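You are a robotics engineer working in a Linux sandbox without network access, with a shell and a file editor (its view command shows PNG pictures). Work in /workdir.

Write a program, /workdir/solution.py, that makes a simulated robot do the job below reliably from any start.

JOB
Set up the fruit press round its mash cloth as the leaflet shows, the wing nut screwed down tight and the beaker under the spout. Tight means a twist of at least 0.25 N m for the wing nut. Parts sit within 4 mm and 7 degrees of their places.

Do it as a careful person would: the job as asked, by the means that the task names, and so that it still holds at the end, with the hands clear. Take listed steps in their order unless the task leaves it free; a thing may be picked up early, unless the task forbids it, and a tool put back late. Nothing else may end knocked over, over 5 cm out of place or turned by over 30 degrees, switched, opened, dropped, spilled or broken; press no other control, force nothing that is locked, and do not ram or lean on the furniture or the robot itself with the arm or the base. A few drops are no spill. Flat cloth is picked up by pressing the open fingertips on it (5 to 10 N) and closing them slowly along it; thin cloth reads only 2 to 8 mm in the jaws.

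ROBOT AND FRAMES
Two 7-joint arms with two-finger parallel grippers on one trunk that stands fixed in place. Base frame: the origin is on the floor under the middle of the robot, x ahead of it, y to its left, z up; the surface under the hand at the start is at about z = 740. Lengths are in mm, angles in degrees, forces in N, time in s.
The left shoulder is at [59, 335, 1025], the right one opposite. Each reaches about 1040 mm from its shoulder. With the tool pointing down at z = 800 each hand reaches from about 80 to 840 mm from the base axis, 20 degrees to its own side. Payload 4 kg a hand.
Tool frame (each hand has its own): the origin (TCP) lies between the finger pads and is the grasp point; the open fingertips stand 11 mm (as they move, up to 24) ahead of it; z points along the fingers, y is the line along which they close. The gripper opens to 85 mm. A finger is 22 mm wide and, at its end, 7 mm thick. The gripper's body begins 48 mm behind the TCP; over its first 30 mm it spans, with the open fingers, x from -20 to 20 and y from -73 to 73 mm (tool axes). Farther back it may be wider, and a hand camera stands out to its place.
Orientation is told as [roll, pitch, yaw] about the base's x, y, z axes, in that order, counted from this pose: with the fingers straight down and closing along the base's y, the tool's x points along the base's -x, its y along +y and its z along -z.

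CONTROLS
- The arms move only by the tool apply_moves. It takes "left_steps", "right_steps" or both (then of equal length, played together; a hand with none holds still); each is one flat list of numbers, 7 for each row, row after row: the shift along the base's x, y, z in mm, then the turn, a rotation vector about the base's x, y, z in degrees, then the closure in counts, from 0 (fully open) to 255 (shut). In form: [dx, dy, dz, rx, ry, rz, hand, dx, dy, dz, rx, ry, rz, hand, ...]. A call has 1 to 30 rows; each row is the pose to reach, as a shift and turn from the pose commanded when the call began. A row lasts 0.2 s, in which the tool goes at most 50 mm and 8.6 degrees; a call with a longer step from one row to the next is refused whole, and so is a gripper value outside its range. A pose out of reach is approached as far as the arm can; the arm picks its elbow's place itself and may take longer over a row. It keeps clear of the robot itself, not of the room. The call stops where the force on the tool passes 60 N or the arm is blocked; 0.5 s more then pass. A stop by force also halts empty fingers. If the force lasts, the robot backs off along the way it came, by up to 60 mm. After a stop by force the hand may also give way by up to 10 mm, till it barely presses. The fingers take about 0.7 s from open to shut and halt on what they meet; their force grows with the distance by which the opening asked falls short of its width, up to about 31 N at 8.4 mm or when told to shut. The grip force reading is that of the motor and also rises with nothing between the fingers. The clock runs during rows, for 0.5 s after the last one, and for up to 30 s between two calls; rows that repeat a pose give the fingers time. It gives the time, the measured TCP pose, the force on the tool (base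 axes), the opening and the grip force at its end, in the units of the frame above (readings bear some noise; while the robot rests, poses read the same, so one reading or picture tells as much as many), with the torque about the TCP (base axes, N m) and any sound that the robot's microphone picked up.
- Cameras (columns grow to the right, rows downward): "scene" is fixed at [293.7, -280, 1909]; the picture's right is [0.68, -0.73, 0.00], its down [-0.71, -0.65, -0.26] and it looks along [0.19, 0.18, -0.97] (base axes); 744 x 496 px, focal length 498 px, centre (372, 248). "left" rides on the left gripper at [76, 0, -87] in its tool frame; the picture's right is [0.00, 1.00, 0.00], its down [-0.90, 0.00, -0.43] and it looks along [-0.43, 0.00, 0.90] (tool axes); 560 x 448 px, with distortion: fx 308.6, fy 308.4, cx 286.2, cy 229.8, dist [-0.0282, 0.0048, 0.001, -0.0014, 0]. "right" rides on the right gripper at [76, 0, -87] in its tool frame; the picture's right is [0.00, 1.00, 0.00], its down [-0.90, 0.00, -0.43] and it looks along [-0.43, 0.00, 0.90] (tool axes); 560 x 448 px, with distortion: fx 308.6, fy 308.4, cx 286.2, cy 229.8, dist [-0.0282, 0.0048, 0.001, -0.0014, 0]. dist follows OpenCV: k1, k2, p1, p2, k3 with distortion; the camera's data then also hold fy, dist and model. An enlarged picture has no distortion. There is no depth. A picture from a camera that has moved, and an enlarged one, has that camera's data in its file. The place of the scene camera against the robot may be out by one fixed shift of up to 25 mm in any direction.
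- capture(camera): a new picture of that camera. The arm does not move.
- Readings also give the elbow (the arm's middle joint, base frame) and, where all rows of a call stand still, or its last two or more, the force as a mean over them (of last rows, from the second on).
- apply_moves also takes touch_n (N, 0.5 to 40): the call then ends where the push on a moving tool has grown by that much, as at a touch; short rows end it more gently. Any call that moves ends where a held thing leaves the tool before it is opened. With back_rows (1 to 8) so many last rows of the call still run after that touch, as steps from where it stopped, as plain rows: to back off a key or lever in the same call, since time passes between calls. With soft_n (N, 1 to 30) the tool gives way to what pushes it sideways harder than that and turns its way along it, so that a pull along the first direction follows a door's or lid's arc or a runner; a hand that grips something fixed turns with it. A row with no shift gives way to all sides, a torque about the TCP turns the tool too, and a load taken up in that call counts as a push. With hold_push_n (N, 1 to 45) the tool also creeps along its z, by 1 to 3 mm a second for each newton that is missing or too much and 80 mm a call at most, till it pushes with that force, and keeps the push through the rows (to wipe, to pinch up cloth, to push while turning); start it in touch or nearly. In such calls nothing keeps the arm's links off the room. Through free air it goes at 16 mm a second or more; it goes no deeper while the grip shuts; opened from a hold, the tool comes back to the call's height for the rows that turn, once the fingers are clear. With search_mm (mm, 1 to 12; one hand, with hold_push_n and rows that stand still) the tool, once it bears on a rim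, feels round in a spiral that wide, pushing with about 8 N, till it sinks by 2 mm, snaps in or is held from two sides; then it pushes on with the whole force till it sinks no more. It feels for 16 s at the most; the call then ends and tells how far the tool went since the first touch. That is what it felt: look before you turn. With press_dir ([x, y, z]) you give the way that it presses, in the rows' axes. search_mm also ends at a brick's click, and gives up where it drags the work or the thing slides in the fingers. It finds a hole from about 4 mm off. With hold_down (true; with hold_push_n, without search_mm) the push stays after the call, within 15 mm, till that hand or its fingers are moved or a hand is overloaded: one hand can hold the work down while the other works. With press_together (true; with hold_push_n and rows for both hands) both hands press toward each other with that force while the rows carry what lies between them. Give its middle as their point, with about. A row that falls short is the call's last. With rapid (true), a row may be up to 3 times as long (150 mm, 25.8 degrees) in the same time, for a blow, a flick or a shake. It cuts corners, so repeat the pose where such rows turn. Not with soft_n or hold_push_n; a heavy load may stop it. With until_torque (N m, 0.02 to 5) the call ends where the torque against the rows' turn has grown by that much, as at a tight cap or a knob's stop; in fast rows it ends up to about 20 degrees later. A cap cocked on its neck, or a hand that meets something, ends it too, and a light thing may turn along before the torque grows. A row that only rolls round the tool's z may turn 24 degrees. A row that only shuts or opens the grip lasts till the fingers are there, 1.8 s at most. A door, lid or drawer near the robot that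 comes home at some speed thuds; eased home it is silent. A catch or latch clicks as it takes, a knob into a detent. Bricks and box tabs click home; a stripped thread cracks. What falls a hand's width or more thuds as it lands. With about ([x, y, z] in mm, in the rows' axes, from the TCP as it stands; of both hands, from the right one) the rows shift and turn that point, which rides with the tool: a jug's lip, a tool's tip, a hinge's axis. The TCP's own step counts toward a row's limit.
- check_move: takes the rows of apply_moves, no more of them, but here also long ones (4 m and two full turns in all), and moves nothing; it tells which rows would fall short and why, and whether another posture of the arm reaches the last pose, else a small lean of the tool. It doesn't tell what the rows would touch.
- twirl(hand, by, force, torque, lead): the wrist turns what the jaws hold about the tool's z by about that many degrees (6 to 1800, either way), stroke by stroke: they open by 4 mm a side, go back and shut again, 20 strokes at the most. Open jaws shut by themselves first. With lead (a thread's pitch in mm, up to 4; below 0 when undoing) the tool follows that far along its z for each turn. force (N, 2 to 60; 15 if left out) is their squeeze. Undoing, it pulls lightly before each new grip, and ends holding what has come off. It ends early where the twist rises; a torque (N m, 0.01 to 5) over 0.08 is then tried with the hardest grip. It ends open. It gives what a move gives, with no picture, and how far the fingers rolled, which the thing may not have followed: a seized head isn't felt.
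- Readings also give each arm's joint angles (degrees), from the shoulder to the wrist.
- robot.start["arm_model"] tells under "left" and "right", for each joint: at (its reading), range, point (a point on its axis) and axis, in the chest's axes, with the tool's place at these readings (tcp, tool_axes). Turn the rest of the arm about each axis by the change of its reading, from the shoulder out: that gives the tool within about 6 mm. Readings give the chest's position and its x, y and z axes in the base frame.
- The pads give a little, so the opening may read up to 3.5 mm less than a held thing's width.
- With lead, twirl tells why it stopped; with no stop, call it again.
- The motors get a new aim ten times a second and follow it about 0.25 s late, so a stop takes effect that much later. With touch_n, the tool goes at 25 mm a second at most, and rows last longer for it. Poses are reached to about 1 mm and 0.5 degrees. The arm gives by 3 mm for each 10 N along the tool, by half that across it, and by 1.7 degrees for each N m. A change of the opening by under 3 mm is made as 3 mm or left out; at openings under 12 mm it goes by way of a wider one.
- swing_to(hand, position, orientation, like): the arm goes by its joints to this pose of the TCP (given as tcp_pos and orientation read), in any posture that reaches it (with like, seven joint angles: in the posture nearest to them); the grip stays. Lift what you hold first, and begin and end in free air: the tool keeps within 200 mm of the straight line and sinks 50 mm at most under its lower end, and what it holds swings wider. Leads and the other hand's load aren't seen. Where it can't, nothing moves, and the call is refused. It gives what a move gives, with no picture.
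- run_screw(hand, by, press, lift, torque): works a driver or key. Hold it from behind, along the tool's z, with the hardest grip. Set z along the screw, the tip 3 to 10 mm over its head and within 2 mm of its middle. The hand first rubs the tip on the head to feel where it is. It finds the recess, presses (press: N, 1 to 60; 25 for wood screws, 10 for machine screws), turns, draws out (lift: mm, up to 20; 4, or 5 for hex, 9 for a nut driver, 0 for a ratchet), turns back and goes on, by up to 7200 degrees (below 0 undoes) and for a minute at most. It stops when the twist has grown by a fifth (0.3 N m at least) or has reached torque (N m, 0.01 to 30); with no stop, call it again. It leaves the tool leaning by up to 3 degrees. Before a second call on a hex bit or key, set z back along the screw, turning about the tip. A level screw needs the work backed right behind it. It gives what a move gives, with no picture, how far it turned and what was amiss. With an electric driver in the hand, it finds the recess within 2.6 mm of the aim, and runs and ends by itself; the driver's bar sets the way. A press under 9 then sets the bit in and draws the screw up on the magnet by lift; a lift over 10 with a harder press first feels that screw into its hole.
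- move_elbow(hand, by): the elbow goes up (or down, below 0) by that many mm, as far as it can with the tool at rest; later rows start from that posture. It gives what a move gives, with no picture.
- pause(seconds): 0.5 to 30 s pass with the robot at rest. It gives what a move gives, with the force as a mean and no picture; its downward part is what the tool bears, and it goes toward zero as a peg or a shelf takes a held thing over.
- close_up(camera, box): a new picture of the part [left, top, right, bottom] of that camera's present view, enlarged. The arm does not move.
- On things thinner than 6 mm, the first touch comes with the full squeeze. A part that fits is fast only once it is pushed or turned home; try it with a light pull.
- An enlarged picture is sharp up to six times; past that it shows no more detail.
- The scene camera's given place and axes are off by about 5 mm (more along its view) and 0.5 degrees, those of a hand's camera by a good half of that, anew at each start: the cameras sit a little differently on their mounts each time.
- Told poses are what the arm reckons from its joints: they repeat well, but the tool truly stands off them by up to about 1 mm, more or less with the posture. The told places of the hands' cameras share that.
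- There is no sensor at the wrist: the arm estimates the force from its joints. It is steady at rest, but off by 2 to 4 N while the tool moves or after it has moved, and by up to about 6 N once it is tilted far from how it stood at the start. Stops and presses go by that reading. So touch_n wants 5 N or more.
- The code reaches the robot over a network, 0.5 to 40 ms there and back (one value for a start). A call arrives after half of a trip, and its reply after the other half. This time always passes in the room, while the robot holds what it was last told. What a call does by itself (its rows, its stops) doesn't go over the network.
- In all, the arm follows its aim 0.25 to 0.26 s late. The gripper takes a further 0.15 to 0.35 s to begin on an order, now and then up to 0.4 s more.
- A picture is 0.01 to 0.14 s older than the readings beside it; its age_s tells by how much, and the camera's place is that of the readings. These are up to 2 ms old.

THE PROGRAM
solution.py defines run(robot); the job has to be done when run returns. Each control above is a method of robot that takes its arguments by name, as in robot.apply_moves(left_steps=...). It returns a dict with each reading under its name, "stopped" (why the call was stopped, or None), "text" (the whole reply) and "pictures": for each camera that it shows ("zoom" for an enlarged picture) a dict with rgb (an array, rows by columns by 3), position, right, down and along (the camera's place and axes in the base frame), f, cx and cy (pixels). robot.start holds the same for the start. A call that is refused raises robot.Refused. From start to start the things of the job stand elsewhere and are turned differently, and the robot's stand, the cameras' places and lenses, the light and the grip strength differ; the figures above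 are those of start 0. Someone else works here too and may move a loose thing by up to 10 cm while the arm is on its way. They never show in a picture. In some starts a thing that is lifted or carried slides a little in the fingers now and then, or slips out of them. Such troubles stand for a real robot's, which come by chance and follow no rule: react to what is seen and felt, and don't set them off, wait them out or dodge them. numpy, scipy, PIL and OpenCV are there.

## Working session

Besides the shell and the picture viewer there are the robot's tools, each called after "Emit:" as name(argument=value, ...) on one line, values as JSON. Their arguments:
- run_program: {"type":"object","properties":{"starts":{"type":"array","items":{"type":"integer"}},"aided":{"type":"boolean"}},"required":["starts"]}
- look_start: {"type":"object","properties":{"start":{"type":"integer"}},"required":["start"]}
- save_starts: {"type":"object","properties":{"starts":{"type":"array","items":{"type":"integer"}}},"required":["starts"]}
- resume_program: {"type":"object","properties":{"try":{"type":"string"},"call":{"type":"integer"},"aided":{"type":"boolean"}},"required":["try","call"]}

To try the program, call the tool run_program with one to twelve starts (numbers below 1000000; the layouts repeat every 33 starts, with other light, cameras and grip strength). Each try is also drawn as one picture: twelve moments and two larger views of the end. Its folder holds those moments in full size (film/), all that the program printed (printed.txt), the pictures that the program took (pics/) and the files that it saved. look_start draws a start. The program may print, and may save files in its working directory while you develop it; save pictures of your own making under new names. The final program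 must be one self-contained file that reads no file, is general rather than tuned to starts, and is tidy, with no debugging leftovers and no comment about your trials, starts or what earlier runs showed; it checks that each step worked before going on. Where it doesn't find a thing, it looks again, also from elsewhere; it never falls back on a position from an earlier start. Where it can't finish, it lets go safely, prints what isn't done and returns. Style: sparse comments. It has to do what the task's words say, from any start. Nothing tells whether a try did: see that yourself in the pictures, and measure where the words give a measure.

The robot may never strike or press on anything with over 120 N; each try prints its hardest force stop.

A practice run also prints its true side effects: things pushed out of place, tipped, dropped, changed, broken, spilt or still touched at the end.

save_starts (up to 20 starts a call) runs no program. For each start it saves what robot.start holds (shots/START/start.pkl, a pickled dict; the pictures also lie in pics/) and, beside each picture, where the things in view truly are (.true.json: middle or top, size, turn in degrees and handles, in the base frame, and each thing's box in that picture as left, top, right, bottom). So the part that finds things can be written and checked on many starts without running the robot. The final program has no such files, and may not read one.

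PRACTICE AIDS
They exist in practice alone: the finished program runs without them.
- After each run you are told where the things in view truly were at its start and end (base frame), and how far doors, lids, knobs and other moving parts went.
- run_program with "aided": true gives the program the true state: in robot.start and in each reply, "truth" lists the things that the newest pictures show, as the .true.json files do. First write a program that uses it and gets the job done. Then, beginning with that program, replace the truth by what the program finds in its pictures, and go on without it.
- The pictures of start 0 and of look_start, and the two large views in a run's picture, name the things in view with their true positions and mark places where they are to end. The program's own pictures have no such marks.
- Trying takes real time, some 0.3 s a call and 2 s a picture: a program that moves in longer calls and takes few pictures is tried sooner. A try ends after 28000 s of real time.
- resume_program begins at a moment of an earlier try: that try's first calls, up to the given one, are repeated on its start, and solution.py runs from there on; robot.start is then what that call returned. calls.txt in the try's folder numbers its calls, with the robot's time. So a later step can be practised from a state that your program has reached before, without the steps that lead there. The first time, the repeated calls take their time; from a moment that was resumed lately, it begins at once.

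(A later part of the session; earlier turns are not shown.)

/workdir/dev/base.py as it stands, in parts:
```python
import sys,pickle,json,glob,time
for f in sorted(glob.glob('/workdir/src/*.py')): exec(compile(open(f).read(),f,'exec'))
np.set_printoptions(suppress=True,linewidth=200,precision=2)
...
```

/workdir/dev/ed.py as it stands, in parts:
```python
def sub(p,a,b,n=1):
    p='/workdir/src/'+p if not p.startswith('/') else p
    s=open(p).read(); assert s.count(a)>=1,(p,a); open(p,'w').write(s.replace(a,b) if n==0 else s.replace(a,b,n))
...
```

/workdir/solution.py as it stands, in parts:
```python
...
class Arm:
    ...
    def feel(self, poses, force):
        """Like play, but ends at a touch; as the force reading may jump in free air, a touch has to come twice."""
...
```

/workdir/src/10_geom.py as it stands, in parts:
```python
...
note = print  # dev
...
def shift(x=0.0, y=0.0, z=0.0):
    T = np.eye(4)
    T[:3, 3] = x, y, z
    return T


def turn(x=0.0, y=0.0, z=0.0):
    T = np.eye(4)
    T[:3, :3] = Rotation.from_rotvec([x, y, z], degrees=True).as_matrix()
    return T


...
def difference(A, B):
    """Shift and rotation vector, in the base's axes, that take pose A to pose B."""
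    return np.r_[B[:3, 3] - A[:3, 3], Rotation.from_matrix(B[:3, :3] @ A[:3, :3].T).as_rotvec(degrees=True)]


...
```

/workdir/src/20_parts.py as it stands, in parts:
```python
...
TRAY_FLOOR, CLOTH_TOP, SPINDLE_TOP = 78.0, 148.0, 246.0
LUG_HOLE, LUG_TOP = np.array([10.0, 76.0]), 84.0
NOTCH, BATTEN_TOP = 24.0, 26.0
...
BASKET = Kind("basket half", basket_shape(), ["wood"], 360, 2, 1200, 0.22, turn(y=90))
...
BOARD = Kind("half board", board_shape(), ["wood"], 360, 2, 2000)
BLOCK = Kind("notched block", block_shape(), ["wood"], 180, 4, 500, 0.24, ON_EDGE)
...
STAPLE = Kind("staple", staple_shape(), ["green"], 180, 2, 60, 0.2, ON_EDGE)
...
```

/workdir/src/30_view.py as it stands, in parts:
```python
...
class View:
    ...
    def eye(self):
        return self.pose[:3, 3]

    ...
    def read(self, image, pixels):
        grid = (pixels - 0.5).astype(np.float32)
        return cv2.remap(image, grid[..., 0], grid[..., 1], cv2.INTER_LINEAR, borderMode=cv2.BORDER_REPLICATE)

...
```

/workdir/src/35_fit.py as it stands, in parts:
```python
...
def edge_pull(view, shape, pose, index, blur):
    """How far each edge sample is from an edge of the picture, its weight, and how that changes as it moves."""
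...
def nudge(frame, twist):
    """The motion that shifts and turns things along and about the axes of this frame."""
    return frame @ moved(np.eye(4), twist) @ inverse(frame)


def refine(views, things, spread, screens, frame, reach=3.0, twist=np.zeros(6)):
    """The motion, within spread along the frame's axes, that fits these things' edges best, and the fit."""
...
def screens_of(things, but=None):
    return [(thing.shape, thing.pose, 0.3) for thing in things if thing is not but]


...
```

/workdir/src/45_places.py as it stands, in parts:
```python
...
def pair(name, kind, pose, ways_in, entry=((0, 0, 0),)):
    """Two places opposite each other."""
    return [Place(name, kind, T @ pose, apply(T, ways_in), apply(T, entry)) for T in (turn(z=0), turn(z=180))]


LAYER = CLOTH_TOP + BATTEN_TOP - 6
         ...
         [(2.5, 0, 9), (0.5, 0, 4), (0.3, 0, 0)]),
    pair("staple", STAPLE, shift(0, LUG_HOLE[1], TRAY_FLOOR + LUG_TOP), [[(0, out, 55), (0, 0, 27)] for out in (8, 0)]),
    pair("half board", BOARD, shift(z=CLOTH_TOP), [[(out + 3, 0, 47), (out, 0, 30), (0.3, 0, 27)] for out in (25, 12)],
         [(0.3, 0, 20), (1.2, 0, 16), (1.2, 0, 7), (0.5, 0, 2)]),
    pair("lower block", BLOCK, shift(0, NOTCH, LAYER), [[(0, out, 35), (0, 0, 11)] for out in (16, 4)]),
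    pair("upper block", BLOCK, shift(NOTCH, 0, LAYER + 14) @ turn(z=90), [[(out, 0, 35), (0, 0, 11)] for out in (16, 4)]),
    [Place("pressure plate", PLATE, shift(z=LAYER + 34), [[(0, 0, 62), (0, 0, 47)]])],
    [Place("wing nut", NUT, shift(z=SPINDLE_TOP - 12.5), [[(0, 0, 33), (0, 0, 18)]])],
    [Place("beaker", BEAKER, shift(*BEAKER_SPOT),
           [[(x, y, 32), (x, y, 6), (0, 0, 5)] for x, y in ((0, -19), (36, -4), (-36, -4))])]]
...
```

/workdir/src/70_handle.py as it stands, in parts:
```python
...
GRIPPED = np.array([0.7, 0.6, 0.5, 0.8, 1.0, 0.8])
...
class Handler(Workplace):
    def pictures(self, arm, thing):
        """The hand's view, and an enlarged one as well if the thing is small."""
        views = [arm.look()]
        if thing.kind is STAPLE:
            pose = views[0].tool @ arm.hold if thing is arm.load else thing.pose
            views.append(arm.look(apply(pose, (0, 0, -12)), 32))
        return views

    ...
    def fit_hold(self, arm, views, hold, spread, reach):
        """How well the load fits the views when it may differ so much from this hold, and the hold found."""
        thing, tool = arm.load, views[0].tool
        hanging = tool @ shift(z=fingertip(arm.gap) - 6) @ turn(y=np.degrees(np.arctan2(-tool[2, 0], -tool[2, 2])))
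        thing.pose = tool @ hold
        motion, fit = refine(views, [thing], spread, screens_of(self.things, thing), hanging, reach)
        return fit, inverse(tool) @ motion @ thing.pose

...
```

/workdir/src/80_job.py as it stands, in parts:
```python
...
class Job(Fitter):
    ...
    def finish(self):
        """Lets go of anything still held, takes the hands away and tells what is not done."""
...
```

```bash
cd /workdir; cat src/70_handle.py src/75_nut.py
```

```text
# ---------------------------------------------------------------- taking parts and putting them down

NEARBY = np.array([3.0, 3.0, 0.3, 0.1, 0.1, 3.0])
GRIPPED = np.array([0.7, 0.6, 0.5, 0.8, 1.0, 0.8])
STILL = np.array([0.12, 0.12, 0.12, 0.2, 0.2, 0.2])
SAGGED = np.array([0.4, 0.4, 5.0, 0.8, 2.0, 0.8])
SLID = np.array([2.0, 1.0, 3.0, 2.0, 5.0, 2.0])


class Handler(Workplace):
    def pictures(self, arm, thing):
        """The hand's view, and an enlarged one as well if the thing is small."""
        views = [arm.look()]
        if thing.kind is STAPLE:
            pose = views[0].tool @ arm.hold if thing is arm.load else thing.pose
            views.append(arm.look(apply(pose, (0, 0, -12)), 32))
        return views

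    def confirm(self, arm, thing):
        """Fits a thing that is about to be taken to a fresh view; raises if it is not there."""
        views, screens = self.pictures(arm, thing), screens_of(self.things, thing)
        before = thing.pose
        fit = settle(views, thing, screens, NEARBY, 2.5)
        if fit < 0.5:
            found = Thing(thing.kind, before)
            sweep_table(views[:1], found, screens, 12, 12)
            fit, thing.pose = max((fit, thing.pose), (settle(views, found, screens, NEARBY, 2.5) - 0.08, found.pose),
                                  key=lambda option: option[0])
        colours, shown = self.colours_of(views, thing)
        note(f"confirm {thing.kind.name} {difference(before, thing.pose)} e{fit:.2f} c{colours:.2f} n{shown:.2f}")  # dev
        sketch(views, [thing], "confirm")  # dev
        if fit < 0.36 or shown > 0.3 and colours < (0.05 if thing.kind in (NUT, STAPLE) else 0.5):
            self.things.remove(thing)
            raise Setback(f"the {thing.kind.name} is not where it was")
        return views[0]

    def lift(self, arm, spot):
        """Lifts the load straight up, or back along the spot's way in if something stands over it."""
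        start, others = arm.aim, [thing for thing in self.things if thing is not arm.load]
        way = np.array([(0, 0, 25), (0, 0, LIFT)])
        balls = hand_balls(arm.gap, arm.load.shape, arm.hold)
        if spot.place and clearance(arm.side, [raised(start, z) for z in (25, 35, LIFT)], balls, others).min() < -1:
            way = spot.way_in[::-1]
        if any(arm.glide(shift(*offset) @ start, 5, touch=12) for offset in way[:-1]) \
                or arm.glide(shift(*way[-1]) @ start, 10):
            name = arm.load.kind.name
            if arm.holding:
                arm.glide(start, 5, touch=12)
                self.let_go(arm, 4)
            raise Setback(f"the {name} did not come up")
        arm.take_bearing()

    def take(self, move):
        arm, grip, thing = self.arms[move.side], move.grip, move.thing
        on_thing = inverse(thing.pose) @ move.source @ grip.pose
        others = [other for other in self.things if other is not thing]
        _, opening, way = approach(arm.side, thing.pose @ on_thing, grip.width, thing, others)
        arm.ask_gap(opening)
        self.travel(arm, shift(*LIFT * way) @ thing.pose @ on_thing)
        view = self.confirm(arm, thing)
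        aim = thing.pose @ on_thing @ inverse(view.tool) @ arm.pose
        met = arm.glide(shift(*32 * way) @ aim, 8) or arm.glide(aim, 5, touch=8)
        if not met:
            arm.set_gap(grip.width - 5 if thing.kind is BEAKER else 0)
        note(f"  gripped {met} gap {arm.gap} of {grip.width} force {arm.force} off {difference(aim, arm.pose)}")  # dev
        if met or abs(arm.gap - grip.width) > 3.4:
            thing.bad_grips.append(grip.pose)
            arm.set_gap(opening)
            arm.glide(shift(*LIFT * way) @ aim, 8)
            raise Setback(f"the fingers did not get hold of the {thing.kind.name}")
        thing.pose, thing.place = thing.pose @ on_thing @ inverse(grip.pose), None
        arm.load, arm.grip, arm.hold = thing, grip, inverse(grip.pose)
        fit, arm.hold = self.fit_hold(arm, self.pictures(arm, thing), arm.hold, GRIPPED, 2.5)
        note(f"  grasp {difference(np.eye(4), arm.hold @ arm.grip.pose)} e{fit:.2f}")  # dev
        self.lift(arm, move.spot)
        self.check_hold(arm, self.pictures(arm, thing))

    def fit_hold(self, arm, views, hold, spread, reach):
        """How well the load fits the views when it may differ so much from this hold, and the hold found."""
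        thing, tool = arm.load, views[0].tool
        hanging = tool @ shift(z=fingertip(arm.gap) - 6) @ turn(y=np.degrees(np.arctan2(-tool[2, 0], -tool[2, 2])))
        thing.pose = tool @ hold
        motion, fit = refine(views, [thing], spread, screens_of(self.things, thing), hanging, reach)
        return fit, inverse(tool) @ motion @ thing.pose

    def check_hold(self, arm, views):
        """Measures anew how the load sits in the fingers, in which it may have slid down or swung."""
        thing, tool = arm.load, views[0].tool
        pads = tool @ shift(z=fingertip(arm.gap) - 6)
        down = unit(tool[2, 1] * tool[:3, 1] - UP)
        swung = [shift(*5 * down) @ nudge(pads, [0, 0, 0, 0, angle, 0]) @ tool @ arm.hold for angle in range(-25, 26, 5)]
        slid = sweep(views, thing.shape, swung, np.array([down, 0.4 * np.cross(down, tool[:3, 1])]), 10, 1.25,
                     screens_of(self.things, thing))
        guesses = (arm.hold, STILL, 0.6), (arm.hold, SAGGED, 3.0), (inverse(tool) @ slid, SLID, 2.0)
        options = [self.fit_hold(arm, views, *guess) for guess in guesses]
        fit, arm.hold = options[np.argmax([fit - doubt for (fit, _), doubt in zip(options, (0, 0.1, 0.2))])]
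        thing.pose = tool @ arm.hold
        note(f"  hold {difference(np.eye(4), arm.hold @ arm.grip.pose)} e{'/'.join(f'{o[0]:.2f}' for o in options)} gap {arm.gap} f {arm.force}")  # dev
        if fit < 0.2 or not arm.holding:
            raise Setback(f"the {thing.kind.name} is not in the fingers as it was")

    def between_lugs(self, views, goal):
        """A staple's goal, moved to the middle between the two holes as these views show them."""
        lugs = [Thing(LUG, self.base.pose @ turn(z=90 - 90 * np.sign((inverse(self.base.pose) @ goal)[1, 3]))
                      @ shift(*LUG_HOLE * [k, 1], TRAY_FLOOR + LUG_TOP)) for k in (1, -1)]
        before = np.array([lug.pose[:3, 3] for lug in lugs])
        for lug in lugs:
            settle(views, lug, screens_of(self.of_kind(STAPLE)), ON_TABLE * [0.2, 0.2, 1, 1, 1, 0.1], 1.5)
        after = np.array([lug.pose[:3, 3] for lug in lugs])
        note("  lugs", apply(inverse(self.base.pose), after).ravel())  # dev
        a, b = before[1] - before[0], after[1] - after[0]
        return moved(goal, np.r_[(after - before).mean(0), np.degrees(np.cross(unit(a), unit(b))) * 0.5 * UP])

    def sight(self, arm, spot, index):
        """The aim that would bring the load to this pose of the spot, as the hand's camera now sees the two."""
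        views = self.pictures(arm, arm.load)
        self.check_hold(arm, views)
        if spot.place:
            self.check_assembly(views)
        elif spot.support:
            settle(views, spot.support, screens_of(self.things, spot.support))
        goal = spot.poses[index]
        if spot.place and spot.place.kind is STAPLE:
            goal = self.between_lugs(views, goal)
        sketch(views, self.assembly + [arm.load], "sight")  # dev
        return goal @ inverse(arm.load.pose) @ arm.pose

    def line_up(self, arm, spot, index):
        """Brings the load over its seat; gives the aim at which it would sit there."""
        for attempt in range(3):
            arm.take_bearing()
            seat = self.sight(arm, spot, index)
            error = difference(arm.aim @ arm.hold, shift(*spot.way_in[-1]) @ seat @ arm.hold)
            note(f"  line up {error} lag {difference(arm.aim, arm.pose)}")  # dev
            if np.abs(error).max() > 12:
                raise Setback(f"the {arm.load.kind.name} has shifted in the fingers")
            if np.abs(error).max() < 1.5 or attempt == 2:
                return seat
            arm.glide(shift(*spot.way_in[-1]) @ seat, 3)

    def lower(self, arm, spot, seat):
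        """Lowers the load till it bears; tells how far above the seat that was."""
        top = arm.aim[2, 3] - seat[2, 3]
        heights = [top] + [z for z in (*range(46, 12, -4), 12, 10, 8, 6, 4, 2, 0.5, -1, -1) if z < top - 1]
        stopped = arm.feel([shift(*spot.at_height(z)) @ seat for z in heights], 8)
        note(f"  lowered: {(stopped or '')[:18]} left {arm.pose[2, 3] - seat[2, 3]:.1f} force {arm.force} lag {difference(arm.aim, arm.pose)}")  # dev
        if not arm.holding:
            raise Setback(f"the {arm.load.kind.name} slipped out")
        return arm.pose[2, 3] - seat[2, 3]

    def goal_cost(self, arm, spot):
        """The cost of putting the load down at this spot as it is held now, and the best pose's index."""
        others = [thing for thing in self.things if thing is not arm.load]
        best = best_goal(arm.side, arm.load.kind, Grip(inverse(arm.hold), arm.grip.width, 0), spot, others)
        if best[1] is None and np.abs(difference(np.eye(4), arm.hold @ arm.grip.pose)).max() < 4:
            return best_goal(arm.side, arm.load.kind, arm.grip, spot, others)
        return best

    def goal_index(self, arm, spot):
        index = self.goal_cost(arm, spot)[1]
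        if index is None:
            raise Setback(f"the {arm.load.kind.name} cannot be put there as it is held")
        return index

    def come_near(self, arm, entry):
        """Stops over this pose of the load, above the spindle if it can, to see that the press is still there."""
        lowest = apply(entry, arm.load.shape.corners)[:, 2].min()
        balls = hand_balls(arm.gap, arm.load.shape, arm.hold)
        others = [thing for thing in self.things if thing is not arm.load]
        for rise in np.arange(min(TABLE + SPINDLE_TOP + 10 - lowest, 130), 30, -20):
            stop = raised(entry, rise) @ inverse(arm.hold)
            if strain(arm.side, stop) < 0.95 and clearance(arm.side, [stop], balls, others)[0] > 10:
                self.travel(arm, stop)
                views = self.pictures(arm, arm.load)
                self.check_hold(arm, views)
                try:
                    return self.check_assembly(views)
                except Setback:
                    return self.check_assembly(self.base_views([arm]))

    def put(self, arm, spot):
        thing, index = arm.load, self.goal_index(arm, spot)
        if spot.place:
            planned = spot.poses[index] @ inverse(arm.hold)
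            self.come_near(arm, shift(*spot.way_in[0]) @ spot.poses[index])
            if np.abs(difference(planned, spot.poses[index] @ inverse(arm.hold))).max() > 4:
                index = self.goal_index(arm, spot)
        self.travel(arm, shift(*spot.way_in[0]) @ spot.poses[index] @ inverse(arm.hold))
        seat = self.sight(arm, spot, index)
        if np.abs(difference(arm.aim, shift(*spot.way_in[0]) @ seat)).max() > 6:
            raise Setback(f"the {thing.kind.name} has shifted in the fingers")
        try:
            self.seat(arm, spot, index, seat)
        except Setback:
            for offset in spot.way_in[::-1]:
                if arm.holding and offset[2] > arm.aim[2, 3] - seat[2, 3]:
                    arm.glide(shift(*offset) @ seat, 5, touch=12)
            raise
        thing.pose = spot.poses[index]
        if thing.kind is NUT:
            thing.pose = thing.pose @ turn(z=heading(arm.pose @ arm.hold) - heading(thing.pose))
        self.let_go(arm, spot.slack)
        if spot.support and spot.support.kind is HOLDER:
            thing.pose = raised(thing.pose, -SLOT_DROP)

    def seat(self, arm, spot, index, seat):
        for offset in spot.way_in[1:]:
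            if arm.glide(shift(*offset) @ seat, 5, touch=10):
                raise Setback(f"the {arm.load.kind.name} met something on its way in")
        allowance = np.inf if not spot.support else 2.5 if arm.load.kind is BLOCK else 9.0
        for miss in ((0, 0), (1, 0), (-1, 0), (0, 1), (0, -1)):
            seat = self.line_up(arm, spot, index)
            mark("lower")  # dev
            if self.lower(arm, spot, nudge(self.base.pose, [*miss, 0, 0, 0, 0]) @ seat) < allowance:
                if not spot.place or arm.load.kind is not NUT or self.start_thread(arm):
                    return
            arm.glide(shift(*spot.way_in[-1]) @ seat, 5, touch=12)
        raise Misfit(f"the {arm.load.kind.name} does not go into its place")

    def start_thread(self, arm):
        """Presses the nut on while turning it a little; tells whether a light pull then finds it fast."""
        start = arm.pose
        axis = shift(*(start @ arm.hold)[:3, 3])
        arm.play([nudge(axis, [0, 0, -depth, 0, 0, -angle]) @ start
                  for depth, angle in ((2, 0), (4, 0), (4, 0), (4, 5), (4, 10), (4, 15), (4, 20))])
        pressed = arm.pose
        arm.glide(raised(arm.aim, pressed[2, 3] - arm.aim[2, 3] + 3.5), 3)
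        fast = arm.pose[2, 3] - pressed[2, 3] < 1.8
        note(f"  thread: pressed {pressed[2, 3] - start[2, 3]:.1f} z {(pressed @ arm.hold)[2, 3] - TABLE:.1f} rose {arm.pose[2, 3] - pressed[2, 3]:.1f} force {arm.force}")  # dev
        arm.glide(raised(arm.aim, -3.5), 3)
        return fast

    def let_go(self, arm, slack):
        arm.set_gap(arm.grip.width + 2 * slack)
        arm.load = None
        way = way_out(arm.side, arm.pose, arm.gap, self.things)[1]
        note(f"  let go: gap {arm.gap} force {arm.force} way {way}")  # dev
        start = arm.aim
        if arm.play([shift(*(share * way)) @ start for share in (0.04, 0.1, 0.18, 0.3, 0.45, 0.65, 0.85, 1, 1)]):
            raise Setback("the hand was caught on its way out")
        arm.take_bearing()

    def carry_out(self, move):
        """Takes a part and puts it down; a part that is still held after a setback is tried again."""
        arm = self.arms[move.side]
        self.focus = arm, move.thing.pose[:3, 3]
        self.take(move)
        for attempt in range(3):
            try:
                return self.put(arm, move.spot)
            except Setback as setback:
                if not arm.holding or attempt == 2 or isinstance(setback, Misfit):
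                    move.thing.bad_grips.append(move.grip.pose)
                    raise
                note("SETBACK, trying again:", setback)  # dev

    def push_out(self, thing):
        """Pushes a part that cannot be gripped toward more room, with the shut fingertips."""
        push = choose_push(thing, self.things, self.table)
        if push:
            side, pose, stroke = push
            arm = self.arms[side]
            self.focus = arm, thing.middle + stroke
            arm.ask_gap(0)
            self.travel(arm, raised(pose, LIFT))
            self.things.remove(thing)
            if not arm.glide(pose, 5, touch=8):
                note(f"PUSH {thing.kind.name} by {stroke} lean {180 - tilt(pose):.0f} f {arm.force}")  # dev
                arm.glide(shift(*stroke) @ pose, 5, touch=10)
                note(f"  pushed to {difference(pose, arm.pose)} f {arm.force}")  # dev
                arm.glide(shift(*-8 * unit(stroke)) @ arm.aim, 4)
            arm.glide(raised(arm.aim, LIFT), 8, touch=12)

    def set_down(self, arm):
        """Puts the load back on the table, by touch alone if need be."""
        thing = arm.load
        with contextlib.suppress(Setback):
            self.check_hold(arm, self.pictures(arm, thing))
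            spots = joined(self.stands(thing)) + joined(self.beds(thing))
            for spot in [spot for spot in spots if self.goal_cost(arm, spot)[1] is not None][:1]:
                self.put(arm, spot)
        if arm.holding:
            for place in free_places(thing, self.things, self.table, 8):
                over = from_course(arm.side, np.r_[place, TABLE + 150, arm.course[3:]])[0]
                over[:2, 3] += place - apply(over @ arm.hold, thing.shape.middle)[:2]
                if strain(arm.side, np.array([over, raised(over, -130)]), True).max() < 1:
                    with contextlib.suppress(Setback):
                        self.travel(arm, over)
                        break
            arm.glide(raised(arm.aim, TABLE + 15 - arm.aim[2, 3]), 5, touch=8)
            self.focus = arm, arm.pose[:3, 3]
            thing.pose = arm.pose @ arm.hold
            self.let_go(arm, 8)
        self.back_off(arm)

    def back_off(self, arm):
        """Lifts the hand clear after a setback and takes note of a load that is gone."""
        self.rig.call("pause", seconds=1.0)
        arm.aim = arm.pose
        if arm.load and not arm.holding:
            self.things.remove(arm.load)
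            self.focus, arm.load = (arm, arm.pose[:3, 3]), None
        others = [thing for thing in self.things if thing is not arm.load]
        if clearance(arm.side, [arm.pose], hand_balls(arm.gap, arm.load and arm.load.shape, arm.hold), others)[0] < 4:
            way = 40 * UP if arm.load else way_out(arm.side, arm.pose, arm.gap, others)[1]
            arm.glide(shift(*way) @ arm.aim, 5, touch=15)


# ---------------------------------------------------------------- screwing the nut down

SPANNER_GAP = 48.0
LAST_ROLL = 105.0
TIGHT = 0.7  # N m, with room for the error of the reading
ON_SPINDLE = np.array([0.4, 0.4, 5.0, 0.3, 0.3, 8.0])


class Spanner:
    """The half-open fingers astride the nut's hub: rolled about the tool's axis, they push on both wings."""

    def __init__(self, side, axis, lean):
        self.side, self.lean = side, lean
        self.lift = 40 + 0.6 * lean
        self.level = tool_pose(axis + (NUT_SEAT + 12) * UP, bearing(side, axis) + 180, lean)
        self.level = self.level @ shift(z=6 - fingertip(SPANNER_GAP))
        worst = strain(side, np.array([self.pose(0), self.pose(0, True)])).max()
        self.cost = (lean / 20) ** 2 + 2 * worst ** 2 + 10 * max(worst - 0.9, 0)

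    def pose(self, roll, lifted=False):
        return raised(self.level @ turn(z=roll), self.lift * lifted)

    def rolls(self, start, end, step, lifted=False):
        return [self.pose(roll, lifted) for roll in np.linspace(start, end, int(abs(end - start) / step) + 2)]

    def meets_wings(self, nut):
        """The roll, early in the wrist's range, at which the fingers come to the wings."""
        return wrap(heading(self.level) - heading(nut.pose) + 57 + 10, 180) - 10


class Fitter(Handler):
    def locate_nut(self, arm, nut):
        """Fits the nut's turn and height on the spindle to a fresh view; tells the height."""
        views = [arm.look()]
        self.check_assembly(views, nut)
        screens, foot = screens_of(self.things, nut), self.base.pose
        poses = [foot @ shift(z=NUT_SEAT + z) @ turn(z=yaw) for z in (0, 4, 8, 12) for yaw in range(0, 180, 5)]
        nut.pose = sweep(views, nut.shape, poses, np.eye(3)[:2], 0, 1.5, screens)
        fit = settle(views, nut, screens, ON_SPINDLE, 2.0)
        sketch(views, self.assembly + [nut], "nut")  # dev
        note(f"  nut at {(inverse(foot) @ nut.pose)[:3, 3]} yaw {heading(nut.pose):.0f} e{fit:.2f}")  # dev
        if fit < 0.3:
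            raise Setback("the wing nut is not on the spindle")
        return nut.pose[2, 3] - TABLE

    def choose_spanner(self):
        return min((Spanner(side, self.base.pose[:3, 3], lean) for side in self.arms for lean in range(0, 29, 2)),
                   key=lambda spanner: spanner.cost + 0.2 * self.arms[spanner.side].parked)

    def stroke(self, arm, spanner, start, stride, twists):
        """One stroke from above the nut and back; tells whether the nut is tight, and the roll reached."""
        if arm.glide(spanner.pose(start), 5, touch=8):
            arm.glide(spanner.pose(start, True), 8)
            raise Setback("the fingers landed on the wing nut")
        roll, wary, twist = start, 0, 0.0
        while roll < LAST_ROLL - 3 and twist < TIGHT:
            goal = roll + 5 if wary else min(roll + stride, LAST_ROLL)
            rolls = spanner.rolls(roll, goal, 8 + stride / 18)
            stopped = arm.play(rolls[-1:]) if wary else arm.play(rolls, until_torque=0.5)
            if stopped and "torque grew" not in stopped:
                raise Setback(f"the hand was stopped at the wing nut: {stopped}")
            roll = (roll + goal) / 2 + heading(inverse(spanner.pose((roll + goal) / 2)) @ arm.aim)
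            twists.append(arm.reading("wrist_torque")[2])
            twist = twists[-1] - np.median(twists)
            wary = 6 if stopped or twist > 0.3 else max(wary - 1, 0)
            if wary:  # dev
                note(f"   roll {roll:.0f} {(stopped or '')[:18]} twist {twist:.2f} F {arm.force} gap {arm.gap} lag {difference(arm.aim, arm.pose)}")  # dev
        note(f"  stroke {start:.0f}..{roll:.0f} {np.array(twists[-9:])} {self.rig.readings['clock']}")  # dev
        tight = twist >= TIGHT
        back = spanner.rolls(roll, roll - (45 if tight else 25), 7)
        if arm.play(back + [raised(back[-1], spanner.lift * share) for share in (0.2, 0.6, 1, 1)]):
            raise Setback("the hand was caught at the wing nut")
        return tight, roll

    def screw_down(self, nut):
        """Turns the nut until it is tight, or no longer comes down; tells whether it is tight."""
        spanner = self.choose_spanner()
        arm = self.arms[spanner.side]
        self.focus = arm, nut.pose[:3, 3]
        note(f"=== screw {arm.name} lean {spanner.lean} cost {spanner.cost:.2f}")  # dev
        arm.ask_gap(SPANNER_GAP)
        self.travel(arm, spanner.pose(spanner.meets_wings(nut) - 35, True))
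        height, twists = self.locate_nut(arm, nut), [0.0]
        spanner = Spanner(arm.side, self.base.pose[:3, 3], spanner.lean)
        start = spanner.meets_wings(nut) - 35
        arm.glide(spanner.pose(start, True), 8)
        for count in range(24):
            near_seat = height - count % 4 < NUT_SEAT + 3.5
            tight, roll = self.stroke(arm, spanner, start, 24 if near_seat else 220, twists)
            if tight or count % 4 == 3:
                before, height = height, self.locate_nut(arm, nut)
                if tight or height > before - 1.5:
                    return tight and height < NUT_SEAT + 4
            start = roll - 215
            if arm.play(spanner.rolls(roll - 25, start, 22, True)):
                raise Setback("the hand was stopped over the wing nut")
        return False
```

```bash
cd /workdir; cat src/80_job.py; cat dev/e3.py; cat dev/rec.py
```

```text
# ---------------------------------------------------------------- the job

MOST_TRIES = 45
MOST_IN_A_ROW = 6
MOST_SECONDS = 8000


class Job(Fitter):
    def __init__(self, robot):
        super().__init__(robot)
        self.tight = False

    def open_places(self, step):
        return [place for place in step if not any(thing.place is place for thing in self.things)]

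    def choose(self, places):
        """The next move toward these places, such that the step's other place is also served well."""
        kind = places[0].kind
        parts = [thing for thing in self.of_kind(kind) if not thing.place]
        if not parts:
            raise Setback(f"no {places[0].name} is in sight")
        for thing in filter(self.on_press, parts):
            parts, places = [thing], [self.nearest_place(thing, places)]
        sides = {side: 0.2 * arm.parked for side, arm in self.arms.items()}
        for thing in parts:
            move = thing.toppled and kind is not STAPLE and self.stand_up(thing, sides)
            if move:
                return move
        spots = {place: place.spots(self.base) for place in places}
        moves = {(thing, place): choose_way(thing, spots[place], self.things, sides)
                 for thing in parts for place in places}
        costs = {pair: move.cost if move else 9.0 for pair, move in moves.items()}
        pairs = min((list(zip(chosen, order)) for chosen in itertools.permutations(parts, min(len(parts), len(places)))
                     for order in itertools.permutations(places)), key=lambda pairs: sum(costs[pair] for pair in pairs))
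        thing, place = min(pairs, key=costs.get)
        move = self.better_way(thing, spots[place], sides, moves[thing, place])
        if move is None:
            self.push_out(thing)
            raise Setback(f"the {place.name} could not be taken to its place from where it lay")
        return move

    def stand_up(self, thing, sides):
        """The next move toward setting a toppled part upright, or None."""
        stands = joined(self.stands(thing))
        return (choose_way(thing, stands, self.things, sides)
                or choose_detour(thing, self.table_spots(thing, thing.pose, 3), stands, self.things, sides)
                or choose_detour(thing, self.beds(thing), stands, self.things, sides))

    def bring_out(self, thing, sides):
        """A move that takes a part, lying as it does, to some open place where it may be easier to grip; or None."""
        spots = self.table_spots(thing, thing.pose, 2)
        moves = (choose_move(thing, spots[k], self.things, sides) for k in self.rng.permutation(len(spots)))
        return next(filter(None, moves), None)

    def make_room(self, thing, spots, sides, bound):
        """The move of a placed part on to these spots, if this one can then have its place more easily."""
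        for placed in self.of_kind(thing.kind):
            if placed.place:
                others = [other for other in self.things if other is not placed]
                second = choose_way(thing, placed.place.spots(self.base), others, sides, bound)
                return second and choose_way(placed, spots, self.things, sides, bound + 1 - second.cost)
        return None

    def better_way(self, thing, spots, sides, move):
        """The move itself, or, if it is a hard one or there is none, the first of an easier way."""
        bound = move.cost - 1.5 if move else np.inf
        if bound < 2:
            return move
        if thing.kind is STAPLE and not thing.toppled:
            move = self.make_room(thing, spots, sides, bound) or move
        if thing.kind is not STAPLE or not any(alike(STAPLE, slot, thing.pose) for slot in self.slots()):
            move = choose_detour(thing, self.stands(thing), spots, self.things, sides, bound) or move
        if move is None and thing.kind is STAPLE:
            move = choose_detour(thing, self.beds(thing), spots, self.things, sides)
        if move is None and thing.toppled:
            move = self.stand_up(thing, sides) or self.bring_out(thing, sides)
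        return move

    def nearest_place(self, thing, places):
        return min(places, key=lambda place: sum(misfit(place, inverse(self.base.pose) @ thing.pose)))

    def serve(self, places):
        """Moves one part and sees how it sits."""
        move = self.choose(places)
        arm, thing, place = self.arms[move.side], move.thing, move.spot.place
        note(f"=== {place.name if place else 'detour ' + thing.kind.name} {arm.name} cost {move.cost:.1f} width {move.grip.width} lean {180 - tilt(move.source @ move.grip.pose):.0f} clock {self.rig.readings['clock']}")  # dev
        self.carry_out(move)
        if place:
            views = self.pictures(arm, thing)
            self.check_assembly(views)
            if not self.inspect(views, thing, place):
                raise Setback(f"the {place.name} does not seem to sit right")
            thing.place = place

    def review_press(self, arm):
        """Looks at the press from several sides and settles which of the latest parts are in their places."""
        views = self.base_views([arm]) or self.base_views([self.arms[-arm.side]])
        self.check_assembly(views)
        begun = [step for step in STEPS if len(self.open_places(step)) < len(step)]
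        for thing in self.things:
            if begun and thing.place in begun[-1] and not self.inspect(views, thing, thing.place):
                thing.place = None
        for thing in self.things:
            places = [place for place in self.next_places() if place.kind is thing.kind]
            if places and not thing.place and self.on_press(thing):
                place = self.nearest_place(thing, places)
                thing.place = place if self.inspect(views, thing, place) else None
        return views

    def next_places(self):
        return next(filter(None, map(self.open_places, STEPS)), [])

    def recover(self, thoroughly):
        """Empties the hands and brings the map up to date."""
        for arm in self.arms.values():
            if not arm.parked:
                self.back_off(arm)
            if arm.load:
                self.set_down(arm)
        arm, near = self.focus
        self.look_again(arm, near, self.review_press(arm), thoroughly)

    def advance(self):
        """Does the next thing that is due; tells whether there was any."""
        nuts = [thing for thing in self.of_kind(NUT) if thing.place]
        mark("step")  # dev
        if nuts and not self.tight:
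            self.tight = self.screw_down(nuts[0])
            if not self.tight:
                if nuts[0].pose[2, 3] > TABLE + NUT_SEAT + 9.5:
                    nuts[0].place = None
                    self.serve(self.next_places())
                raise Setback("the wing nut has not come down tight")
        elif self.next_places():
            self.serve(self.next_places())
        else:
            return False
        return True

    def work(self):
        self.focus = self.rig.arms[0], self.base.pose[:3, 3]
        in_a_row = 0
        for _ in range(MOST_TRIES):
            try:
                if in_a_row:
                    mark("recover")  # dev
                    self.recover(in_a_row > 1)
                if not self.advance():
                    return
                in_a_row = 0
            except Setback as setback:
                print(f"Setback: {setback}")
                note(f"SETBACK {setback}")  # dev
                in_a_row += 1
                if in_a_row == MOST_IN_A_ROW or self.rig.readings["clock"] > MOST_SECONDS:
                    return

    def finish(self):
        """Lets go of anything still held, takes the hands away and tells what is not done."""
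        for arm in self.arms.values():
            try:
                if not arm.parked:
                    self.back_off(arm)
                if arm.load:
                    self.set_down(arm)
                self.park(arm)
            except Setback as setback:
                print(f"Setback: {setback}")
        undone = [place.name for step in STEPS for place in self.open_places(step)]
        undone += [] if self.tight else ["tightening the wing nut"]
        print("Not done: " + ", ".join(undone) if undone else "The fruit press is set up.")


def run(robot):
    job = Job(robot)
    try:
        job.survey()
        job.work()
    except Setback as setback:
        print(f"Setback: {setback}")
    job.finish()
def exp(robot):
    job=Job(robot)
    if 'STATE' not in globals(): job.survey()
    job.work(); job.finish()
run=recorded(exp)
import pickle, time, traceback, os, base64, zlib, sys
class Recorder:
    def __init__(s, robot):
        s._r=robot; s.start=robot.start; s.Refused=robot.Refused; s.t0=time.time(); s.n=0; s.put(('start',{},robot.start,0))
    def __getattr__(s, name):
        def f(**kw):
            s.n+=1
            try: r=getattr(s._r,name)(**kw)
            except s.Refused as e:
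                s.put((name,kw,('refused',str(e)),time.time()-s.t0)); raise
            s.put((name,kw,r,time.time()-s.t0)); return r
        return f
    def put(s,e):
        name,kw,r,t=e
        if isinstance(r,dict) and r.get('pictures'):
            r=dict(r); P=r['pictures']={k:dict(v) for k,v in r['pictures'].items()}
            for k,v in P.items():
                f=f'p_{s.n}_{k}.png'; cv2.imwrite(f,np.asarray(v['rgb'])); v['rgb']=f
        with open('log.pkl','ab') as f: pickle.dump((name,kw,r,t),f)
KINDS={k.name:k for k in (BASE,LEAFLET,BASKET,HOLDER,BOARD,BLOCK,PLATE,BEAKER,NUT,STAPLE,UNSEEN)}
PLACES=[p for st in STEPS for p in st]
DEV={'job':None,'marks':{},'rec':None}
def state_of(job):
    T=job.things
    arms={a.name:dict(closure=a.closure,aim=a.aim,hold=a.hold,parked=a.parked,load=T.index(a.load) if a.load in T else None,
        grip=a.grip and (a.grip.pose,a.grip.width,a.grip.cost),camera=dict(a.camera.__dict__)) for a in job.rig.arms}
    return pickle.dumps(dict(things=[(t.kind.name,t.pose,PLACES.index(t.place) if t.place else None) for t in T],arms=arms,table=job.table,readings={k:v for k,v in job.rig.readings.items() if k!='pictures'}))
def restore(job,blob):
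    st=pickle.loads(blob); job.things=[]
    for n,T,p in st['things']:
        t=Thing(KINDS[n],T); t.place=None if p is None else PLACES[p]; job.things.append(t)
    job.rig.readings=st['readings']; job.table=st['table']
    for a in job.rig.arms:
        d=dict(st['arms'][a.name]); a.camera.__dict__.update(d.pop('camera')); l=d.pop('load'); g=d.pop('grip')
        a.__dict__.update(d); a.load=None if l is None else job.things[l]; a.grip=g and Grip(*g)
def _note(*a):
    with open('notes.txt','a') as f: print(f"[{DEV['rec'].n}]",*a,file=f)
def _mark(name):
    if DEV['job'] is not None:
        DEV['marks'][DEV['rec'].n]=(name,state_of(DEV['job'])); _note('MARK',name); pickle.dump(DEV['marks'],open('marks.pkl','wb'))
def _sketch(views,things,name):
    for j,v in enumerate(views):
        s=1.5; im=cv2.resize(v.rgb,None,fx=s,fy=s,interpolation=cv2.INTER_CUBIC)
        for k,t in enumerate(things):
            idx=v.visible(t.shape,t.pose,screens_of(things,t))
            for q in v.project(apply(t.pose,t.shape.points[idx]))*s-0.5:
                cv2.circle(im,(int(q[0]*16),int(q[1]*16)),12,(255,255,0) if k==len(things)-1 else (0,255,255),-1,cv2.LINE_AA,4)
        cv2.imwrite(f"sk_{DEV['rec'].n:03d}_{name}{j}.jpg",im[...,::-1],[1,88])
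def recorded(fn):
    def run(robot):
        global note,mark,sketch
        r=DEV['rec']=Recorder(robot); r.n=globals().get('FIRST_CALL',0); note,mark,sketch=_note,_mark,_sketch
        init=Workplace.__init__
        def spy(self,robot):
            if 'STATE' in globals(): robot.start=dict(pickle.loads(zlib.decompress(base64.b64decode(STATE)))['readings'])
            init(self,robot); DEV['job']=self
            if 'STATE' in globals(): restore(self,zlib.decompress(base64.b64decode(STATE)))
        Workplace.__init__=spy
        try: fn(r)
        except Exception: traceback.print_exc(file=sys.stdout); _note(traceback.format_exc())
        finally:
    return run
```

```bash
cd /workdir; cat dev/ed.py; cat > dev/final.py <<'EOF'
import glob,re,sys
text="\n\n\n".join(open(f).read().strip("\n") for f in sorted(glob.glob('/workdir/src/*.py')))+"\n"
lines=[l for l in text.split("\n") if not l.rstrip().endswith("# dev")]
text="\n".join(lines)
text=re.sub(r"\n{3,}(?= )","\n\n",text)
text=re.sub(r"\n{4,}","\n\n\n",text)
open(sys.argv[1],'w').write(text)
EOF
python dev/final.py /tmp/final.py; awk 'length>120{print FILENAME": "FNR": "$0}' /tmp/final.py; python -m pyflakes /tmp/final.py 2>&1 | head; python -m pycodestyle --max-line-length=120 /tmp/final.py 2>&1 | head; wc /tmp/final.py; grep -n "note\|sketch\|mark(" /tmp/final.py
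```

```text
def sub(p,a,b,n=1):
    p='/workdir/src/'+p if not p.startswith('/') else p
    s=open(p).read(); assert s.count(a)>=1,(p,a); open(p,'w').write(s.replace(a,b) if n==0 else s.replace(a,b,n))
def between(p,a,b,new):
    p='/workdir/src/'+p; s=open(p).read(); i=s.index(a); j=s.index(b,i) if b else len(s); open(p,'w').write(s[:i]+new+s[j:])
/tmp/final.py: 793:             offsets, weights, slopes, points, _ = edge_pull(view, things[k].shape, shift(*lead) @ things[k].pose, index, blur)
/tmp/final.py: 1345:             cost = extra + grip.cost + sum(1.5 for old in thing.bad_grips if np.abs(difference(old, grip.pose)).max() < 10)
/tmp/final.py: 1479:     pair("basket half", BASKET, shift(z=TRAY_FLOOR), [[(out + 4, 0, 50), (out, 0, 22), (2.5, 0, 19)] for out in (30, 12)],
/tmp/final.py: 1485:     pair("upper block", BLOCK, shift(NOTCH, 0, LAYER + 14) @ turn(z=90), [[(out, 0, 35), (0, 0, 11)] for out in (16, 4)]),
/tmp/final.py: 1878:         change, fit = refine(views, copies, spread, screens_of([t for t in self.things if t not in parts]), frame, reach)
/tmp/final.py: 2042:         swung = [shift(*5 * down) @ nudge(pads, [0, 0, 0, 0, angle, 0]) @ tool @ arm.hold for angle in range(-25, 26, 5)]
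python3.13: No module named pyflakes
python3.13: No module named pycodestyle
  2518  15325 125055 /tmp/final.py
2237:        """Lifts the hand clear after a setback and takes note of a load that is gone."""
```

```bash
cd /workdir; cat > /tmp/ed1.py <<'EOF'
exec(open('/workdir/dev/ed.py').read())
sub('35_fit.py','''            offsets, weights, slopes, points, _ = edge_pull(view, things[k].shape, shift(*lead) @ things[k].pose, index, blur)
''','''            shown = shift(*lead) @ things[k].pose
            offsets, weights, slopes, points, _ = edge_pull(view, things[k].shape, shown, index, blur)
''')
sub('40_plan.py','''            cost = extra + grip.cost + sum(1.5 for old in thing.bad_grips if np.abs(difference(old, grip.pose)).max() < 10)
''','''            failures = sum(np.abs(difference(old, grip.pose)).max() < 10 for old in thing.bad_grips)
            cost = extra + grip.cost + 1.5 * failures
''')
sub('45_places.py','''    pair("basket half", BASKET, shift(z=TRAY_FLOOR), [[(out + 4, 0, 50), (out, 0, 22), (2.5, 0, 19)] for out in (30, 12)],
''','''    pair("basket half", BASKET, shift(z=TRAY_FLOOR),
         [[(out + 4, 0, 50), (out, 0, 22), (2.5, 0, 19)] for out in (30, 12)],
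''')
sub('45_places.py','''    pair("staple", STAPLE, shift(0, LUG_HOLE[1], TRAY_FLOOR + LUG_TOP), [[(0, out, 55), (0, 0, 27)] for out in (8, 0)]),
    pair("half board", BOARD, shift(z=CLOTH_TOP), [[(out + 3, 0, 47), (out, 0, 30), (0.3, 0, 27)] for out in (25, 12)],
''','''    pair("staple", STAPLE, shift(0, LUG_HOLE[1], TRAY_FLOOR + LUG_TOP),
         [[(0, out, 55), (0, 0, 27)] for out in (8, 0)]),
    pair("half board", BOARD, shift(z=CLOTH_TOP),
         [[(out + 3, 0, 47), (out, 0, 30), (0.3, 0, 27)] for out in (25, 12)],
''')
sub('45_places.py','''    pair("lower block", BLOCK, shift(0, NOTCH, LAYER), [[(0, out, 35), (0, 0, 11)] for out in (16, 4)]),
    pair("upper block", BLOCK, shift(NOTCH, 0, LAYER + 14) @ turn(z=90), [[(out, 0, 35), (0, 0, 11)] for out in (16, 4)]),
''','''    pair("lower block", BLOCK, shift(0, NOTCH, LAYER),
         [[(0, out, 35), (0, 0, 11)] for out in (16, 4)]),
    pair("upper block", BLOCK, shift(NOTCH, 0, LAYER + 14) @ turn(z=90),
         [[(out, 0, 35), (0, 0, 11)] for out in (16, 4)]),
''')
sub('60_scene.py','''        change, fit = refine(views, copies, spread, screens_of([t for t in self.things if t not in parts]), frame, reach)
''','''        screens = screens_of([thing for thing in self.things if thing not in parts])
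        change, fit = refine(views, copies, spread, screens, frame, reach)
''')
sub('70_handle.py','''        swung = [shift(*5 * down) @ nudge(pads, [0, 0, 0, 0, angle, 0]) @ tool @ arm.hold for angle in range(-25, 26, 5)]
''','''        swung = [shift(*5 * down) @ nudge(pads, [0, 0, 0, 0, angle, 0]) @ tool @ arm.hold
                 for angle in range(-25, 26, 5)]
''')
sub('70_handle.py','''        fit, arm.hold = self.fit_hold(arm, self.pictures(arm, thing), arm.hold, GRIPPED, 2.5)
        note(f"  grasp {difference(np.eye(4), arm.hold @ arm.grip.pose)} e{fit:.2f}")  # dev
''','''        _, arm.hold = self.fit_hold(arm, self.pictures(arm, thing), arm.hold, GRIPPED, 2.5)
        note(f"  grasp {difference(np.eye(4), arm.hold @ arm.grip.pose)} e{_:.2f}")  # dev
''')
sub('80_job.py','''        print(f"Setback: {setback}")
    job.finish()''','''        print(f"Setback: {setback}")
    finally:
        job.finish()''')
EOF
python /tmp/ed1.py; python dev/final.py /tmp/final.py; awk 'length>120{print FILENAME": "FNR": "$0}' /tmp/final.py
cat > dev/lint.py <<'EOF'
import ast,sys,re,collections,builtins,symtable
src=open(sys.argv[1]).read(); tree=ast.parse(src)
loads=collections.Counter()
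for n in ast.walk(tree):
    if isinstance(n,ast.Name) and isinstance(n.ctx,ast.Load): loads[n.id]+=1
    if isinstance(n,ast.Attribute) and isinstance(n.ctx,ast.Load): loads[n.attr]+=1
for n in ast.walk(tree):
    if isinstance(n,(ast.FunctionDef,ast.ClassDef)) and not loads[n.name] and not n.name.startswith('__'): print('unused def',n.name,n.lineno)
    if isinstance(n,ast.Attribute) and isinstance(n.ctx,ast.Store) and not loads[n.attr]: print('unused attr',n.attr,n.lineno)
    if isinstance(n,(ast.Import,ast.ImportFrom)):
        for a in n.names:
            if not loads[a.asname or a.name]: print('unused import',a.name)
    if isinstance(n,ast.FunctionDef):
        L={m.id for m in ast.walk(n) if isinstance(m,ast.Name) and isinstance(m.ctx,ast.Load)}
        for m in ast.walk(n):
            if isinstance(m,ast.Name) and isinstance(m.ctx,ast.Store) and m.id not in L and m.id!='_': print('unused local',n.name,m.id,m.lineno)
        for a in n.args.args:
            if a.arg not in L and a.arg!='self': print('unused arg',n.name,a.arg,n.lineno)
top=set()
for n in tree.body:
    for m in ast.walk(n) if isinstance(n,ast.Assign) else []:
        if isinstance(m,ast.Name) and isinstance(m.ctx,ast.Store) and not loads[m.id]: print('unused global',m.id)
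st=symtable.symtable(src,'f','exec'); G={s.get_name() for s in st.get_symbols() if s.is_assigned() or s.is_imported() or s.is_namespace()}
def walk(t):
    for s in t.get_symbols():
        if s.is_global() and s.is_referenced() and s.get_name() not in G and not hasattr(builtins,s.get_name()): print('UNDEFINED',s.get_name(),t.get_name())
    for c in t.get_children(): walk(c)
walk(st)
EOF
python dev/lint.py /tmp/final.py; grep -n "#" /tmp/final.py; grep -n "\.force\b" /tmp/final.py
```

```text
unused def run 2520
unused local lower stopped 2101
21:# ---------------------------------------------------------------- poses (4 x 4, mm and degrees)
80:# ---------------------------------------------------------------- shapes
176:# ---------------------------------------------------------------- the parts (z up, origin at the bottom)
365:# ---------------------------------------------------------------- the robot's own geometry
491:# ---------------------------------------------------------------- pictures
682:# ---------------------------------------------------------------- fitting shapes to pictures
686:SURENESS = 0.1  # mm: one picture never places a thing better than this, however many edges it shows
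811:# ---------------------------------------------------------------- finding things by colour and outline
1068:# ---------------------------------------------------------------- grips
1137:# ---------------------------------------------------------------- clearance and routes
1239:# ---------------------------------------------------------------- choosing how to take a part and put it down
1458:# ---------------------------------------------------------------- the leaflet's places, in the base's frame
1510:# ---------------------------------------------------------------- the robot's controls
1512:TURNS_COUNT = np.array([1, 1, 1, 3, 3, 3])  # a degree weighs as much as 3 mm
1696:# ---------------------------------------------------------------- getting about and knowing where things are
1701:SLOT_DROP = 4.0  # a staple is let go this far above its block, to leave room for the fingers
1964:# ---------------------------------------------------------------- taking parts and putting them down
2258:# ---------------------------------------------------------------- screwing the nut down
2262:TIGHT = 0.7  # N m, with room for the error of the reading
2351:# ---------------------------------------------------------------- the job
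```

```bash
cd /workdir; cat > /tmp/ed2.py <<'EOF'
exec(open('/workdir/dev/ed.py').read())
sub('70_handle.py','''        stopped = arm.feel([shift''','''        arm.feel([shift''')
sub('70_handle.py','''lowered: {(stopped or '')[:18]} left''','''lowered: left''')
EOF
python /tmp/ed2.py; python dev/final.py solution.py; python dev/lint.py solution.py; python -c "
import time;t=time.time()
import solution;print(time.time()-t)"; rm -rf __pycache__; cp -r src keep/src_final1; cp solution.py keep/final1.py; sed -n 1,25p solution.py; sed -n 1535,1560p solution.py
```

```text
unused def run 2520
0.6701617240905762
"""Sets up the fruit press: basket, staples, boards, blocks, plate, wing nut and beaker."""
import contextlib
import functools
import itertools
import re

import cv2
import numpy as np
from numpy.linalg import inv as inverse
from scipy.ndimage import map_coordinates
from scipy.sparse.csgraph import dijkstra
from scipy.spatial import ConvexHull, cKDTree
from scipy.spatial.transform import Rotation

TABLE = 740.0
FAR = 72.0
UP = np.array([0.0, 0.0, 1.0])
DOWNWARD = np.diag([-1.0, 1.0, -1.0])


# ---------------------------------------------------------------- poses (4 x 4, mm and degrees)

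def unit(v):
    v = np.asarray(v, float)
    return v / np.maximum(np.linalg.norm(v, axis=-1, keepdims=True), 1e-12)
        return self.rig.readings[f"{self.name}_{what}"]

    @property
    def pose(self):
        pose = shift(*self.reading("tcp_pos"))
        pose[:3, :3] = Rotation.from_euler("xyz", self.reading("orientation"), degrees=True).as_matrix() @ DOWNWARD
        return pose

    @property
    def gap(self):
        return self.reading("finger_gap")

    @property
    def holding(self):
        return self.load is not None and self.gap > self.grip.width - 3.5

    @property
    def course(self):
        return to_course(self.side, self.pose, self.reading("joint angles")[6])

    def rows(self, poses):
        rows, last = [], np.zeros(3)
        for pose in poses:
            step = difference(self.aim, pose)
            other = step[3:] - 360 * unit(step[3:])
            last = min(step[3:], other, key=lambda r: np.linalg.norm(r - last))
```

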